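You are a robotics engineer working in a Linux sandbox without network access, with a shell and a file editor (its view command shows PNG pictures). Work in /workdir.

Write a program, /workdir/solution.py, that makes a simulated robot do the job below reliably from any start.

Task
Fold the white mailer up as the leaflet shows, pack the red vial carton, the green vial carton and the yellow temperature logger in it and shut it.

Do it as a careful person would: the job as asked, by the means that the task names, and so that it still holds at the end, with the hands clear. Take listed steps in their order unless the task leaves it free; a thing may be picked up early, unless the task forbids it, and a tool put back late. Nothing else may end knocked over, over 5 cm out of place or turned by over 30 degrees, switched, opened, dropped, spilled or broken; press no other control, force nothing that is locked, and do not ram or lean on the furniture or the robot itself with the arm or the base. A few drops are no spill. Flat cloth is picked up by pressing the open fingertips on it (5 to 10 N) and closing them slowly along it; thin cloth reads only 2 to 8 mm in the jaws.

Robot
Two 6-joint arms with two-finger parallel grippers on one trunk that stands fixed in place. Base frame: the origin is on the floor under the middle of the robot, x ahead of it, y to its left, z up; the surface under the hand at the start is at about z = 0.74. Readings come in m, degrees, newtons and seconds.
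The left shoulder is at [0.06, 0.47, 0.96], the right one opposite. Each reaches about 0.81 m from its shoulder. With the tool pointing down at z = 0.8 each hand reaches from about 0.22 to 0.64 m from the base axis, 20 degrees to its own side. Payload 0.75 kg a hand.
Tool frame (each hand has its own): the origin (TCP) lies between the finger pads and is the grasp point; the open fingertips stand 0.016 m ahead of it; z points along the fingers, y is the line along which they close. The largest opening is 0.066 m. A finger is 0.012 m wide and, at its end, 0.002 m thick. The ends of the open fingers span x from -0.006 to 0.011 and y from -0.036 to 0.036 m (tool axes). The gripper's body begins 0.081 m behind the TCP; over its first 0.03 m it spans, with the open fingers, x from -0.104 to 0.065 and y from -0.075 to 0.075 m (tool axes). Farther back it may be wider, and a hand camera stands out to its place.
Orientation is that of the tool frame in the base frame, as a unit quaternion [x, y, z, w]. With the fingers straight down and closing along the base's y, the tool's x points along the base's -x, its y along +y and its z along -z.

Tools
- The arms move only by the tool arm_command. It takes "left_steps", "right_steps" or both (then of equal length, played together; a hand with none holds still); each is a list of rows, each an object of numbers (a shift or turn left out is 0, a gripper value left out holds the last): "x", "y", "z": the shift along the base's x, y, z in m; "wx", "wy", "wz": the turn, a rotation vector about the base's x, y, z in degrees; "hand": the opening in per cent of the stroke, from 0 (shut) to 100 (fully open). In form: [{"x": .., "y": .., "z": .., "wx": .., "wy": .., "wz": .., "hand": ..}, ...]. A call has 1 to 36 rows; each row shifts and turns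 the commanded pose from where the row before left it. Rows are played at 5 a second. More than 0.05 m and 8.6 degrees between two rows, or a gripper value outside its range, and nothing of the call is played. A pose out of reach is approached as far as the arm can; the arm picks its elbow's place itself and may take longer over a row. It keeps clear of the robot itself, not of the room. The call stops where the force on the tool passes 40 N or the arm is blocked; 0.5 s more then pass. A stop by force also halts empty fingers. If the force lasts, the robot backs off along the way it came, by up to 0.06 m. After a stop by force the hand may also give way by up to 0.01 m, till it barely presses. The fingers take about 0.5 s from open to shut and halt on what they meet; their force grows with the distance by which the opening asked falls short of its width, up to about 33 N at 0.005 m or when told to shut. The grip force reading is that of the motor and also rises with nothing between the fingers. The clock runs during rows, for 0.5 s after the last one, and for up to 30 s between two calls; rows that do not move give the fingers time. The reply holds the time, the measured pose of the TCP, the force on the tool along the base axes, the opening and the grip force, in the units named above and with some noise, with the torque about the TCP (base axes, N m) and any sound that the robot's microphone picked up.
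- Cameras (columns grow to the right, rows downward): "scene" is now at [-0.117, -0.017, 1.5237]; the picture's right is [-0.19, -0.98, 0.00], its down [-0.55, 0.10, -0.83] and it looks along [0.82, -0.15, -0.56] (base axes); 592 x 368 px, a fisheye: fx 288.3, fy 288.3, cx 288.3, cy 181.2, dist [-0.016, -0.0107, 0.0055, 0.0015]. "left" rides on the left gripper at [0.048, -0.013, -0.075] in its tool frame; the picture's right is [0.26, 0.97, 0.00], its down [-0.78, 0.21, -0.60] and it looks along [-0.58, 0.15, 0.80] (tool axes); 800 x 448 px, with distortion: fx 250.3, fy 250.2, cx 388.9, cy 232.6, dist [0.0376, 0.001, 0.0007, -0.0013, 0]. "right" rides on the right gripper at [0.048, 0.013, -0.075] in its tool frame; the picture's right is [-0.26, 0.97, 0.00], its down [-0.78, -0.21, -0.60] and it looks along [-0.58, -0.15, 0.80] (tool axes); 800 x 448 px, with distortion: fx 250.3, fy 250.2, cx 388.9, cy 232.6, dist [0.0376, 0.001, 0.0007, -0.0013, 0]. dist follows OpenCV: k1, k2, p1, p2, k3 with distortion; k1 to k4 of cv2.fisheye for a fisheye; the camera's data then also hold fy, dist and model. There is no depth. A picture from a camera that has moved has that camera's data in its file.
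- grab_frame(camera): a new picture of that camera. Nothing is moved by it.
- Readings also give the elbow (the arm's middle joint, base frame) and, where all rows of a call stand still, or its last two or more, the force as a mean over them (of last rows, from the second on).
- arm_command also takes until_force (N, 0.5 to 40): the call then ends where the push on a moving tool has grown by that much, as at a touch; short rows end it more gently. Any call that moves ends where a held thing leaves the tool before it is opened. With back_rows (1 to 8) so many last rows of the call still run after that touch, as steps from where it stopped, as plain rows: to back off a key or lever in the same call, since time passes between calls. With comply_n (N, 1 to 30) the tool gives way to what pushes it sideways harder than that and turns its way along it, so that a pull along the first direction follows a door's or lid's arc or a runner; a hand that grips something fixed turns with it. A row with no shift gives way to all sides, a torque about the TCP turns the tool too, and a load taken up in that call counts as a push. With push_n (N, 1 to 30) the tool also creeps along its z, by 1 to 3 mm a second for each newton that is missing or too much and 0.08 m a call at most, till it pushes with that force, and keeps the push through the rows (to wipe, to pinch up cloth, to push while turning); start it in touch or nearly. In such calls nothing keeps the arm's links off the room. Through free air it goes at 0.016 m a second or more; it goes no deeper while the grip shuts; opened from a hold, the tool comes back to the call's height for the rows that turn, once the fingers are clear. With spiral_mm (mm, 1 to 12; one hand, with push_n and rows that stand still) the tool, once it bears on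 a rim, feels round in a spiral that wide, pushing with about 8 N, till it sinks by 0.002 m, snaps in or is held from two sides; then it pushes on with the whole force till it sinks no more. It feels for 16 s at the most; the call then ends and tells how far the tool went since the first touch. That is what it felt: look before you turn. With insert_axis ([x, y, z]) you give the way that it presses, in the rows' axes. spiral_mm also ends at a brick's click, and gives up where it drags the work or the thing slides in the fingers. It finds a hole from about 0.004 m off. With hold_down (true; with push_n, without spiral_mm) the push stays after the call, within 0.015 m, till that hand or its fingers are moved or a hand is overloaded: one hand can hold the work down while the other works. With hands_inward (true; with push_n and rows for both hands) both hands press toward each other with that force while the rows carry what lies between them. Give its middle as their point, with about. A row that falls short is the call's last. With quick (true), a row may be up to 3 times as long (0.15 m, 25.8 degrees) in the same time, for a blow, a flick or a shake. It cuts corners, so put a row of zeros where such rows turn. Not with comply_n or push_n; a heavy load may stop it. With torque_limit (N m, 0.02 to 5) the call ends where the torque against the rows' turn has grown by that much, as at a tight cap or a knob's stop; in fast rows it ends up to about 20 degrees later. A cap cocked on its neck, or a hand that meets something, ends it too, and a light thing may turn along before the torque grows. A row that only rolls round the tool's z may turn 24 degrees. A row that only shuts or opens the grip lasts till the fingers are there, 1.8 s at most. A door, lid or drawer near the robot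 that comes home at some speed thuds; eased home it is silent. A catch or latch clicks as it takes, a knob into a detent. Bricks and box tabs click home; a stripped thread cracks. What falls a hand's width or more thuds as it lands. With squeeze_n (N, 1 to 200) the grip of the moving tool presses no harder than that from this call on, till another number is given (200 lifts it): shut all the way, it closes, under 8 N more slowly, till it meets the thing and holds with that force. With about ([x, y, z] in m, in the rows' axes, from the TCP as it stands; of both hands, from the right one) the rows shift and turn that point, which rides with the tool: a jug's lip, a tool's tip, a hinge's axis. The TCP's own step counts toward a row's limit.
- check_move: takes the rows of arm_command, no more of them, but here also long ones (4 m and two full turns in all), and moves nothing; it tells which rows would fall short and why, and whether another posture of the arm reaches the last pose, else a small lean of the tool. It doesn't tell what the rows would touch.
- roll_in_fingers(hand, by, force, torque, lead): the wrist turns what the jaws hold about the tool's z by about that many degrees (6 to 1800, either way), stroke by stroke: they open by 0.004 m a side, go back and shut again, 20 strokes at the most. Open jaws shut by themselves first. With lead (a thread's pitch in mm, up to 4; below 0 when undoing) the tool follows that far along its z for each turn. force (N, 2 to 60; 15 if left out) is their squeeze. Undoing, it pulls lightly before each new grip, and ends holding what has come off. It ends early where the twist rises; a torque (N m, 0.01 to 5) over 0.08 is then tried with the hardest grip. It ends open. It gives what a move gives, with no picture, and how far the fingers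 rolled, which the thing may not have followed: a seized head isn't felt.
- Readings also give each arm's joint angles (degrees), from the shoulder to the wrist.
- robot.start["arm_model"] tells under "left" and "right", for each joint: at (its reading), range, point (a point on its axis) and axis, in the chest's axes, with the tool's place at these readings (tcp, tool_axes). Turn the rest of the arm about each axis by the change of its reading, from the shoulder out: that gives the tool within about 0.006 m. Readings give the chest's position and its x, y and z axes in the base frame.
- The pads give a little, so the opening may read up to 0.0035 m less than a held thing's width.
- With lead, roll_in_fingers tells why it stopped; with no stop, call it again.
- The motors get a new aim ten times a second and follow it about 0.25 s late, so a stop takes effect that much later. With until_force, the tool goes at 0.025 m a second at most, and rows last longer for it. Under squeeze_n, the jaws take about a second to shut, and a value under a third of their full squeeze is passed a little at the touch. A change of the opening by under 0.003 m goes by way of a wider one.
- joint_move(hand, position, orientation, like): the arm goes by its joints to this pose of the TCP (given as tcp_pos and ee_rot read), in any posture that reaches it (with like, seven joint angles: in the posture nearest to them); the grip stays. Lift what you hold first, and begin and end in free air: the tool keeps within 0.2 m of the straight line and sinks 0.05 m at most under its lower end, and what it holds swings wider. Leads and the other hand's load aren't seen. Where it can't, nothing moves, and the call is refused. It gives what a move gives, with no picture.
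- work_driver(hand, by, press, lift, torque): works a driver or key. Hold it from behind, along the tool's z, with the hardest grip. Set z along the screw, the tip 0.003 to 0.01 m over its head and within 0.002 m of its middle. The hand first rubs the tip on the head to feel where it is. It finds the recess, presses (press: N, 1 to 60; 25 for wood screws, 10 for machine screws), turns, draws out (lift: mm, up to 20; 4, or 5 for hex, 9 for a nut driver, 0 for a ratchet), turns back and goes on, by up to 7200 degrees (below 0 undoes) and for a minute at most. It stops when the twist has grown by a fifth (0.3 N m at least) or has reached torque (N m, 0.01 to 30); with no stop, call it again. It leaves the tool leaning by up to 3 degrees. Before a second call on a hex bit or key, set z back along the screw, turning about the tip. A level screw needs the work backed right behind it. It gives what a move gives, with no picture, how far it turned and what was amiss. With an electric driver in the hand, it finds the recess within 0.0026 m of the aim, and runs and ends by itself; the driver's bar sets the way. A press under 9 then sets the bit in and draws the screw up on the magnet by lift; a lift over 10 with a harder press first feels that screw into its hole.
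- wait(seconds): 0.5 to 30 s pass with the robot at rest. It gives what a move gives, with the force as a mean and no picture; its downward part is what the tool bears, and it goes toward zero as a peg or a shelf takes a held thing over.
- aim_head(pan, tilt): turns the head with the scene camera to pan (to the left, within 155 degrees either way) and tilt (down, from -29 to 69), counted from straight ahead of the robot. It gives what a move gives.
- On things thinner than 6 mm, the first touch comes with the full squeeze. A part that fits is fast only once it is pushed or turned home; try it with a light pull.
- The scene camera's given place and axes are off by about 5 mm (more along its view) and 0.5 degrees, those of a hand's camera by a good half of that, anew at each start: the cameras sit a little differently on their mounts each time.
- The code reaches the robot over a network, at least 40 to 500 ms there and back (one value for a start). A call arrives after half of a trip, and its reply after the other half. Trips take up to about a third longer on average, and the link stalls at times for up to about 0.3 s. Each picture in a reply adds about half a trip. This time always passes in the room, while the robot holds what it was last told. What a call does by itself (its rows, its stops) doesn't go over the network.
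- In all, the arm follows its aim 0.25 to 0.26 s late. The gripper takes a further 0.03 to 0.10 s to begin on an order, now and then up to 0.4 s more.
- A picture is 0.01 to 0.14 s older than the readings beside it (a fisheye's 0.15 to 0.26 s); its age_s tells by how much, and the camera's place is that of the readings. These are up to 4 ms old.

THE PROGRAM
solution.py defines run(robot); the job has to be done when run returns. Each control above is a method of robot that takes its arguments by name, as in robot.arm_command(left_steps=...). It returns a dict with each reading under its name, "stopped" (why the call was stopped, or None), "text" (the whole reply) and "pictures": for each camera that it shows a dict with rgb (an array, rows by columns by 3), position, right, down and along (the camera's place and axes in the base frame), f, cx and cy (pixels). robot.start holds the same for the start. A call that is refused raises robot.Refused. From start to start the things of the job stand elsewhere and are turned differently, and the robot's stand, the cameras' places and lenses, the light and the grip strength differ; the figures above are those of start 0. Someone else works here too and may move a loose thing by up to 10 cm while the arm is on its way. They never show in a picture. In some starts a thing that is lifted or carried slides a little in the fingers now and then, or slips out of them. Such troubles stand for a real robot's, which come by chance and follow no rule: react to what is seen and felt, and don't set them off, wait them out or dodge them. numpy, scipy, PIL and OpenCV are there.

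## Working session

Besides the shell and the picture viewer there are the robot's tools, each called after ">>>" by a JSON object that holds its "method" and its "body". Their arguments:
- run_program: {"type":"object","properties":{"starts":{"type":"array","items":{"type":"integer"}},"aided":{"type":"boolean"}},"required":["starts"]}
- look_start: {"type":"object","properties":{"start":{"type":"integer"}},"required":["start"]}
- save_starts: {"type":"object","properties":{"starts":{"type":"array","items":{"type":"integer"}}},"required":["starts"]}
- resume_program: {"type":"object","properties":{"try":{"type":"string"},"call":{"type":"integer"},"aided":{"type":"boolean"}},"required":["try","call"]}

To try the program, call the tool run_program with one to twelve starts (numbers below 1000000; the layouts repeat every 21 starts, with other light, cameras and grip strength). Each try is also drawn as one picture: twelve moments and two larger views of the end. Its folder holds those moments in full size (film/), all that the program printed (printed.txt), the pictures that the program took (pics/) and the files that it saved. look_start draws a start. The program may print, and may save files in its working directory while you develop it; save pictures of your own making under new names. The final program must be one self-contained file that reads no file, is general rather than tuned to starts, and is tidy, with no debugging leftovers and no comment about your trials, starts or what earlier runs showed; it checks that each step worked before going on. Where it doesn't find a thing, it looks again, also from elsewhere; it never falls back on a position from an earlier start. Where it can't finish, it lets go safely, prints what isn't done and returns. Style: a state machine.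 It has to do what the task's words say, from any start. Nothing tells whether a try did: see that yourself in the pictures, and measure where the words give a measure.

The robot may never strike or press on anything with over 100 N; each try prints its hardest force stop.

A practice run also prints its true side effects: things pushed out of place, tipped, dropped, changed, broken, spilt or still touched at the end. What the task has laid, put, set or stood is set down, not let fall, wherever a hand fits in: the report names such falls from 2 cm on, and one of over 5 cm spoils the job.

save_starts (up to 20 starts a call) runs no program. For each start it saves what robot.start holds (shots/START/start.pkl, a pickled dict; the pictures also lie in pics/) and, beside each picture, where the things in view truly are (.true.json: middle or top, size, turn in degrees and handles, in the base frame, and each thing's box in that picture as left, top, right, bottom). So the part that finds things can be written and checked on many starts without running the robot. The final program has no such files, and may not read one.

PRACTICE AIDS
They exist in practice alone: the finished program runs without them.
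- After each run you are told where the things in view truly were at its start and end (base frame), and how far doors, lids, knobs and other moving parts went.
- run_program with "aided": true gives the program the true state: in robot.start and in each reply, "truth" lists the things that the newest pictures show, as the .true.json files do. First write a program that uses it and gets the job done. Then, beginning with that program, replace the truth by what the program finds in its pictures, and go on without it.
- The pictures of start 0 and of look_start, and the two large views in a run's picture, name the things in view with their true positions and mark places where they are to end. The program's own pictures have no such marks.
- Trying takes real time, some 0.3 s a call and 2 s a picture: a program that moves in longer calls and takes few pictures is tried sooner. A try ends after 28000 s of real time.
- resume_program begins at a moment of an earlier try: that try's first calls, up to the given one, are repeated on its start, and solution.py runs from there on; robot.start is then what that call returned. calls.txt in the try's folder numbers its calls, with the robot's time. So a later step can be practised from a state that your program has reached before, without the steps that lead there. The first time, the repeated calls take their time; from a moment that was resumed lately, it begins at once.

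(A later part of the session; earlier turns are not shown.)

```bash
cd /workdir; wc -l dev/*.py tools/*.py; ls runs | tail -5; df -h /workdir | tail -1
```

```text
   37 dev/calib.py
   68 dev/debug.py
   14 dev/e1.py
    9 dev/e2.py
   25 dev/e3.py
   17 dev/e4.py
   29 dev/e5.py
  357 dev/job.py
  121 dev/job0.py
  107 dev/kin.py
   45 dev/lib0.py
  112 dev/model.py
  365 dev/rig.py
  159 dev/view.py
    7 tools/ang.py
    7 tools/build.py
   37 tools/cal.py
    3 tools/common.py
   17 tools/fric.py
   88 tools/geo.py
   13 tools/grip.py
   17 tools/mont.py
   22 tools/ov.py
   18 tools/parts.py
   26 tools/rect.py
   15 tools/summ.py
   16 tools/t1.py
    4 tools/t2.py
    8 tools/t3.py
    9 tools/t4.py
   12 tools/t5.py
    9 tools/t6.py
    8 tools/t7.py
    5 tools/t8.py
   18 tools/takes.py
   31 tools/tips.py
   12 tools/top.py
   64 tools/vis0.py
 1931 total
066_start0
067_start0
068_start0
069_start0
070_start0
/dev/vda        252G  2.4G   79G   3% /
```

```bash
cd /workdir; cat dev/job.py
```

```text
# ---------------------------------------------------------------- handling the card

UP = np.array([0, 0, 1.0])


def hold(rig, hand, p, along, closing, camera, width=0.05, force=10):
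    """Presses the card down with both fingertips."""
    at = lambda z: rig.box @ pose(mm(*p, z), along, closing, camera)
    off = at(40) @ shift(0, 0, -0.05)
    rig.travel(hand, [off, at(40), at(5)], width)
    rig.move({hand: [at(40), at(5.5)]}, speed=0.08, settle=1)
    rig.move({hand: at(5)}, speed=0.001, push={hand: (0, 0, -force)})


def let_go(rig, hand, away):
    rig.move({hand: hand.aimed})
    lifted = shift(0, 0, 0.008) @ hand.aimed
    rig.move({hand: [lifted, frame(rig.box[:3, :3] @ away) @ lifted]}, speed=0.1)


def pop(rig, hand, hinge, out, length, lean=0.15, force=7, top=45, rows=2, camera=(-1, 0, 0)):
    """Lifts a flat flap by the friction of one pad on its edge. hinge: a point of the crease; out: toward the edge."""
    box, out = rig.box, np.array(out, float)

    def at(degrees, r):
        a = np.radians(degrees)
        return box @ pose(hinge + r * (np.cos(a) * out + np.sin(a) * UP), -lean * out - UP, UP - out, camera, STROKE)

    def load(degrees):
        a = np.radians(degrees)
        ray, tangent = np.cos(a) * out + np.sin(a) * UP, np.cos(a) * UP - np.sin(a) * out
        return box[:3, :3] @ (1.5 * min(1, degrees / 10) * tangent - force * ray)

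    above, end = shift(0, 0, 0.09) @ at(0, length + 0.02), at(top + 10, length - 0.01)
    rig.travel(hand, [above, at(0, length), end], STROKE)
    down = -1.5 * UP
    for turn_ in range(2):
        rig.move({hand: shift(0, 0, 0.012) @ at(0, length + 0.008)})
        rig.move({hand: at(0, length + 0.006)}, speed=0.04, settle=2)
        rig.follow(hand, [(at(0, length + 0.002), down), (at(0, length - 0.002), down),
                          (at(0, length - 0.002), load(0) / 2 + down), (at(0, length - 0.002), load(0))])
        steps = [(at(t * top, length - 0.002 - t * 0.003), load(t * top)) for t in np.arange(1, rows + 1) / rows]
        rig.follow(hand, steps + [(end, load(top) / 2), (end, (0, 0, 0))])
        report(rig, 'top', hand, hand)
        rig.move({hand: at(25, length + 0.015)}, speed=0.07)
    rig.move({hand: above})


def pop2(rig, hand, hinge, out, length, lean=0.15, force=7, top=45, rows=3, lift=2, camera=(-1, 0, 0)):
    box, out = rig.box, np.array(out, float)

    def at(degrees, r):
        a = np.radians(degrees)
        return box @ pose(hinge + r * (np.cos(a) * out + np.sin(a) * UP), -lean * out - UP, UP - out, camera, STROKE)

    def load(degrees):
        a = np.radians(degrees)
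        ray, tangent = np.cos(a) * out + np.sin(a) * UP, np.cos(a) * UP - np.sin(a) * out
        return box[:3, :3] @ (lift * min(1, degrees / 10) * tangent - force * ray)

    above = shift(0, 0, 0.09) @ at(0, length + 0.02)
    rig.travel(hand, [above, at(0, length), at(top, length)], STROKE)
    down = -1.5 * UP
    rig.move({hand: shift(0, 0, 0.012) @ at(0, length + 0.008)})
    rig.move({hand: at(0, length + 0.006)}, speed=0.04, settle=2)
    rig.follow(hand, [(at(0, length + 0.002), down), (at(0, length - 0.001), down),
                      (at(0, length - 0.001), load(0) / 2 + down), (at(0, length - 0.001), load(0))])
    steps = [(at(t * top, length - 0.001 - t * 0.002), load(t * top)*(1-t/2)) for t in np.arange(1, rows + 1) / rows]
    rig.follow(hand, steps + [(steps[-1][0], (0, 0, 0))])
    report(rig, 'top', hand, hand)
    rig.move({hand: at(25, length + 0.015)}, speed=0.07)


def hold_level(rig, hand, p, along, width=0.04, force=10, camera=UP):
    hold(rig, hand, p, along, cross(along, UP), camera, width, force)


def crease_wall(rig, wall, hand, helper):
    """Pinches the raised ear of the front or back wall, lays the wall over on the floor by it and stands it up."""
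    s, f, box = hand.sign, 1 if wall == 'back' else -1, rig.box
    along, u = unit((0, -s * 0.72, -0.69)), f * 103

    def at(degrees):
        panel = folded(wall, {wall: degrees})
        normal = unit(cross(panel[:3, 0], along))
        return box @ aim(apply(panel, mm(u, s * 90, 1.5)) + 0.009 * cross(panel[:3, 0], normal), along, normal)

    def under(v, z, width, u=f * 88):
        return box @ frame(mm(u, s * v, z) + width / 2 * unit((0, -s * 0.69, 0.72)), (inv(box) @ at(0))[:3, :3])

    arc = [at(a) for a in range(0, 181, 10)]
    entry = [under(190, 80, STROKE), under(158, 12, STROKE), under(150, 5, STROKE)]
    away = arc[9] @ shift(0, 0, -0.12)
    rig.travel(hand, entry + arc + arc[:8:-1] + [away], STROKE)
    rig.move({hand: entry[1:]}, speed=0.08, settle=1)
    rig.move({hand: [under(130, 5, STROKE), under(120, 12, STROKE)]}, speed=0.04)
    rig.move({hand: under(104, 4, 0.028, u)}, speed=0.02, opening={hand: 0.028})
    rig.move({hand: arc[0]}, speed=0.008, opening={hand: 0.006})
    rig.grip({hand: 0}); report(rig, f'pinched {hand.width} {np.degrees(hand.q)}', hand, hand)
    let_go(rig, helper, mm(0, -s * 60, 40))
    hold_level(rig, helper, (f * -10, -s * 150), (-0.3, s * 0.55, -0.78), width=0.03)

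    def load(degrees):
        return -UP * np.interp(degrees, (0, 60, 120, 170), (0, 0, 4, 12))

    rig.follow(hand, [(at(a), load(a)) for a in range(6, 151, 6)]); report(rig, f'laid w {hand.width}', hand, None)
    rig.angles[wall] = 142
    let_go(rig, helper, mm(0, -s * 20, 90)); sync(rig)
    press_wall(rig, wall, helper, hand)


def press_wall(rig, wall, hand, holder):
    """Presses a wall that the other hand has laid over down toward the floor, and lets it rise."""
    s, f, box = hand.sign, 1 if wall == 'back' else -1, rig.box
    along = (-0.3 * (wall == 'back'), -s * 0.15, -1)

    def on(degrees, off=0):
        return box @ pose(apply(folded(wall, {wall: degrees}), mm(f * 108, s * 15, -off)), along, (0, 1, 0), (-f, 0, 0))

    away = frame(box[:3, :3] @ mm(f * 45, 0, 20)) @ on(100)
    rig.travel(hand, [shift(0, 0, 0.06) @ on(142), on(142), on(165), on(100), away], 0.02)
    rig.move({hand: on(142, 5)}, speed=0.06)
    rig.follow(hand, [(on(144), -4 * UP), (on(148), -10 * UP)]); report(rig, f'press', hand, None)
    rig.move({holder: holder.tip})
    rig.grip({holder: 0.02})
    rig.move({holder: holder.aimed @ shift(0, 0, -0.1)}); report(rig, f'off', hand, holder)
    for a, force in ((153, 14), (157, 17), (160, 19)):
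        rig.follow(hand, [(on(a), -force * UP)] * 2); report(rig, f'press {a}', hand, holder)
    rig.follow(hand, [(on(a), -max(0, a - 135) / 3 * UP) for a in range(155, 99, -8)])
    rig.move({hand: away}, speed=0.06)
    if wall == 'back':
        rig.move({hand: frame(box[:3, :3] @ mm(10, s * 170, 30)) @ away})
    rig.angles[wall] = 92


def pop_ear(rig, wall, hand, helper):
    s, f = hand.sign, 1 if wall == 'back' else -1
    hold_level(rig, helper, (f * 82, -s * 35), (-0.2, s * 0.3, -1), width=0.03)
    pop(rig, hand, mm(f * 84, s * 90, 0.6), (0, s, 0), 0.049)


EAR = [(190, -52, -52, 110), (160, -52, -52, 50), (112, -52, -52), (124, -20, -20), (126, 12, -12), (111, 34, -12),
       (88, 40, -10, 28, 3), (74, 38, -8, 28, 6), (67, 29, -6, 28, 6), (68, 14, -5, 28, 2), (70, 0, 0), (70, 0, 0),
       (73, 26, 0), (80, 40, 2, 25), (82, 43, 4, 25), (100, 40, 0, 25), (160, 37, -10, 90)]


def ear_keys(box, wall, s, angle):
    """Keys for folding an ear: the outer finger stays outside the wall while the inner one goes round the crease."""
    return [wall_key(box, wall, s, angle, *key) for key in EAR]


def fold_ear(rig, wall, hand, angle):
    keys = ear_keys(rig.box, wall, hand.sign, angle)
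    rig.travel(hand, [key[0] for key in keys], 0)
    rig.stroke(hand, keys[1:3], speed=0.08)
    rig.stroke(hand, keys[3:6]); report(rig, 'half', hand, None)
    rig.stroke(hand, keys[6:12]); report(rig, 'flat', hand, None)
    rig.stroke(hand, keys[12:], speed=0.07); report(rig, 'off', hand, hand)


def press(rig, hand, force):
    rig.move({hand: shift(0, 0, -0.0002) @ hand.aimed}, speed=0.0005, push={hand: -force * UP})


def stand_inside(rig, hand, v=38, width=0.051, square=0):
    """Holds the floor down, with the backs of the fingers as stops for the front and back walls."""
    hold(rig, hand, (0, hand.sign * v), (0, -hand.sign * 0.25, -1), (1, 0, 0), UP, 0.03, 4)
    if square:
        rig.grip({hand: square}); report(rig, 'square', hand, hand)
    rig.grip({hand: width})
    press(rig, hand, 13)


def slide(rig, goal, v):
    """Presses both hands on the side flaps and slides the mailer to a goal."""
    both = list(rig.hands.values())

    def at(hand, box, z):
        return pose(apply(box, mm(-25, hand.sign * v, z)), (-0.1, -0.7 * hand.sign, -1), (0, 1, 0))

    for hand in both:
        rig.travel(hand, [at(hand, rig.box, 80), at(hand, rig.box, 3), at(hand, goal, 3)], 0)
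    rig.move({h: at(h, rig.box, 5) for h in both}, speed=0.07, settle=1)
    rig.move({h: at(h, rig.box, 4) for h in both}, speed=0.003, push={h: -7 * UP for h in both})
    push = {h: 2.5 * unit((at(h, goal, 0) - at(h, rig.box, 0))[:3, 3] + 1e-6) - 7 * UP for h in both}
    rig.move({h: at(h, goal, 4) for h in both}, speed=0.04, push=push)
    rig.move({h: shift(0, 0, 0.003) @ h.tip for h in both})
    rig.move({h: at(h, goal, 80) for h in both}, speed=0.1)
    rig.box = goal


def side_key(box, s, v, z, lean, width, toward=0.0, push=(0, 0, 0)):
    """The outer fingertip at (v, z), the hand leaning outward."""
    c, n = np.cos(np.radians(lean)), np.sin(np.radians(lean))
    return (box @ pose(mm(0, s * v, z), (toward, -s * n, -c), (0, -s * c, n), span=width / 1000), width / 1000,
            box[:3, :3] @ push)


LIFT = [(262, 70, 56, 66), (240, 8, 59, 66), (180, 7, 59, 66), (176, 20, 59, 66), (162, 42, 57, 66), (140, 60, 54, 66),
        (116, 70, 50, 66), (150, 58, 52, 66), (215, 62, 52, 66), (240, 70, 52, 0)]
SWEEP = [(230, 24, 50, 0), (180, 28, 50, 0), (158, 55, 50, 0), (128, 75, 45, 0), (97, 82, 42, 0)]
ROLL = [(30, 12, 42), (60, 17, 42), (90, 23, 38), (120, 32, 27), (145, 40, 14)]
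SHUT = [(98, 26, -4, 32), (98, 17, -4, 24), (97.5, 18, -4, 12), (92, 18, -4, 0)]


def roll_side(rig, hand):
    s = hand.sign
    pop2(rig, hand, mm(0, s * 93.2, 0.6), (0, s, 0), 0.131)
    sync(rig, hand)
    lift, sweep, shut = ([side_key(rig.box, s, *key) for key in keys] for keys in (LIFT, SWEEP, SHUT))
    roll = [roll_key(rig.box, s, *key) for key in ROLL]
    rig.travel(hand, [key[0] for key in lift + sweep + roll + shut], STROKE)
    rig.move({hand: lift[1][0]}, settle=1)
    rig.stroke(hand, lift[2:3], speed=0.05); report(rig, 'under', hand, hand)
    rig.stroke(hand, lift[3:7], speed=0.05); report(rig, 'lifted', hand, hand)
    rig.stroke(hand, lift[7:], speed=0.08); sync(rig, hand)
    sweep, shut = ([side_key(rig.box, s, *key) for key in keys] for keys in (SWEEP, SHUT))
    roll = [roll_key(rig.box, s, *key) for key in ROLL]
    rig.stroke(hand, sweep, speed=0.06); report(rig, 'up', hand, hand)
    for _ in range(2):
        rig.stroke(hand, roll[:-1]); report(rig, 'over', hand, hand)
        rig.stroke(hand, roll[-1:] + shut[:2]); report(rig, 'down', hand, hand)
        rig.stroke(hand, shut[2:])
        rig.grip({hand: 0}); report(rig, f'shut {hand.width}', hand, hand)
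        rig.heard = ''
        rig.grip({hand: 0}, squeeze_n=12)
        for z, force in ((15, 5), (13, 8), (12, 10)):
            rig.follow(hand, [(side_key(rig.box, s, 92, z, -4, 0)[0], -force * UP)] * 2)
            if 'click' in rig.heard:
                break
        rig.move({hand: shift(0, 0, 0.004) @ hand.tip})
        report(rig, f'slid {hand.width}', hand, hand)
        rig.grip({hand: 0.024}, squeeze_n=200)
        if 'click' in rig.heard:
            break
        roll = roll[2:]
        rig.stroke(hand, shut[:1] + roll[::-1], speed=0.06)
    rig.move({hand: side_key(rig.box, s, 102, 100, 0, 24)[0]})


def press_ridge(rig, hand):
    at = lambda z: rig.box @ pose(mm(0, hand.sign * 90, z), (0, -hand.sign * 0.15, -1), (1, 0, 0), UP)
    rig.travel(hand, [at(100), at(65)], 0.03)
    rig.move({hand: at(69)}, speed=0.06, settle=1)
    rig.move({hand: at(66)}, speed=0.005, push={hand: -18 * UP}); report(rig, 'ridge', hand, hand)
    rig.move({hand: hand.aimed})
    rig.move({hand: at(100)})


def wall_key(box, wall, s, angle, v, inner, outer, h=28, force=0):
    """A key for jaws that reach along a wall from its side, their pads so far inside and outside of it."""
    f = 1 if wall == 'back' else -1
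    p = mm(f * (54 + h), s * v, 1.5 + (inner + outer) / 2)
    tip = box @ folded(wall, {wall: angle}) @ pose(p, (-f * 0.44, -s * 0.9, 0), UP, camera=(-f, 0, 0))
    return tip, (inner - outer) / 1000, -s * force * box[:3, 1]


def wing_grip(box, s, wall, lid, flip=0):
    """Fingertips on a wing of the lid, just outside its crease."""
    panel, along = folded('lid', {'back': wall, 'lid': lid}), unit((0, -s * 0.9, -0.43))
    normal = unit(cross(panel[:3, 0], along))
    p = apply(panel, mm(170, s * 82, 1.5)) + 0.008 * cross(panel[:3, 0], normal)
    return box @ aim(p, along, normal) @ turn((0, 0, 1), flip)


def hold_floor(rig, hand, u, v, force=14, width=0.05):
    hold(rig, hand, (u, v), (0.3, 0, -1), (0, 1, 0), (1, 0, 0), width, force)


def bend_lid(rig, hand, helper):
    """Bends the lid back, out of the way, by one of its wings."""
    hold(rig, helper, (-40, hand.sign * 30), (0.15, hand.sign * 0.1, -1), (1, 0, 0), UP, 0, 14); sync(rig, hand)
    arc = [wing_grip(rig.box, hand.sign, 94, lid, FLIP) for lid in range(0, -104, -5)]
    back = shift(0, 0, -0.085)
    rig.travel(hand, [arc[0] @ back] + arc + [arc[10] @ back], 0.04)
    rig.move({hand: arc[0]}, speed=0.06, settle=1)
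    rig.grip({hand: 0}); report(rig, f'pinched {hand.width}', hand, hand)
    rig.move({hand: arc[1:]}, speed=0.05); report(rig, f'bent {hand.width}', hand, hand)
    rig.move({hand: arc[:9:-1]}, speed=0.06); report(rig, f'back {hand.width}', hand, hand)
    rig.angles['lid'] = -50
    rig.grip({hand: 0.04})
    rig.move({hand: arc[10] @ back})
    let_go(rig, helper, mm(-10, 0, 90))
FLIP = 0


def roll_key(box, s, angle, r, lean, outer=95.5):
    """The outer fingertip at the side wall, the inner one on the rolled part, r from its crease."""
    half, a, b = np.radians([angle / 2, angle, lean])
    v = 93.2 - 6.8 * np.sin(half) - r * np.sin(a) + 2.5 * np.cos(a)
    z = 64.6 + 6.8 * np.cos(half) + r * np.cos(a) + 2.5 * np.sin(a)
    width = (outer - v) / np.cos(b)
    return side_key(box, s, outer, z - width * np.sin(b), lean, width)


def leave_inside(rig, hand, goal=None):
    """Ends the hold on the floor, after sliding the mailer to a goal if there is one."""
    if goal is not None:
        there = goal @ inv(rig.box) @ hand.aimed
        rig.move({hand: hand.aimed}, push={hand: -7 * UP})
        rig.move({hand: there}, speed=0.04, push={hand: 2.5 * unit((there - hand.aimed)[:3, 3] + 1e-6) - 7 * UP})
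        rig.box = goal
    rig.move({hand: hand.aimed})
    rig.grip({hand: 0.03})
    let_go(rig, hand, mm(0, hand.sign * 25, 110))


# ---------------------------------------------------------------- the things to pack

def grasp_of(rig, hand, item, goals):
    """Fingertip pose across a thing, leaning away from the robot's base as far as that needs, and its posture."""
    across = item.pose[:3, 1] * np.sign(item.pose[0, 1] + 1e-9)
    for lean in (0, 12, 22, 30):
        a = np.radians(lean)
        options = []
        for flip in (1, -1):
            grasp = aim(item.pose[:3, 3] * (1, 1, 0) + (TABLE + item.grip_height) * UP,
                        -np.cos(a) * UP - np.sin(a) * across, flip * across)
            for end in (0, 180):
                ends = [aim(goal[:3, 3] + item.grip_height * UP, -UP, goal[:3, 1]) @ turn(UP, end) for goal in goals]
                route = [grasp @ shift(0, 0, -0.07), grasp, shift(0, 0, 0.1) @ grasp, shift(0, 0, 0.1) @ ends[0], ends[0]]
                try:
                    q = hand.posture_for(route)
                except Trouble:
                    continue
                centres, radii = hand.balls(hand.joints_for(grasp, q)[0])
                if (np.linalg.norm(centres - np.clip(centres, *DECK), axis=1) - radii).min() > 0.004:
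                    options.append((gap(grasp, ends[0])[1] + 10 * np.abs(q - hand.q).sum(), len(options), route))
        if options:
            return min(options)[2]
    raise Trouble(f'the {hand.side} hand cannot reach the {item.name}')


def carry(rig, hand, item, goal, height):
    above, grasp, _, _, end = route = grasp_of(rig, hand, item, [goal])
    rig.travel(hand, route, item.size[1] + 0.02)
    rig.move({hand: grasp}, speed=0.08, settle=1)
    rig.grip({hand: 0}, squeeze_n=15); report(rig, f'grasped {hand.width}', hand, hand)
    rig.move({hand: [shift(0, 0, height) @ grasp, shift(0, 0, height) @ end]}, settle=1)
    rig.move({hand: end}, speed=0.06, settle=1); report(rig, f'down {hand.width}', hand, hand)
    rig.grip({hand: item.size[1] + 0.008}, squeeze_n=200)
    rig.move({hand: shift(0, 0, height + 0.03) @ end})
    item.pose = goal


class Item:
    def __init__(self, name, size):
        self.name, self.size, self.pose = name, np.array(size), None
        self.grip_height = max(0.005, self.size[2] - 0.019)


def true_item(rig, name):
    t = next(t for t in rig.last_truth if t['name'] == name)
    item = Item(name, t['size']); item.pose = on_table(*t['centre'][:2], t['yaw'])
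    return item
```

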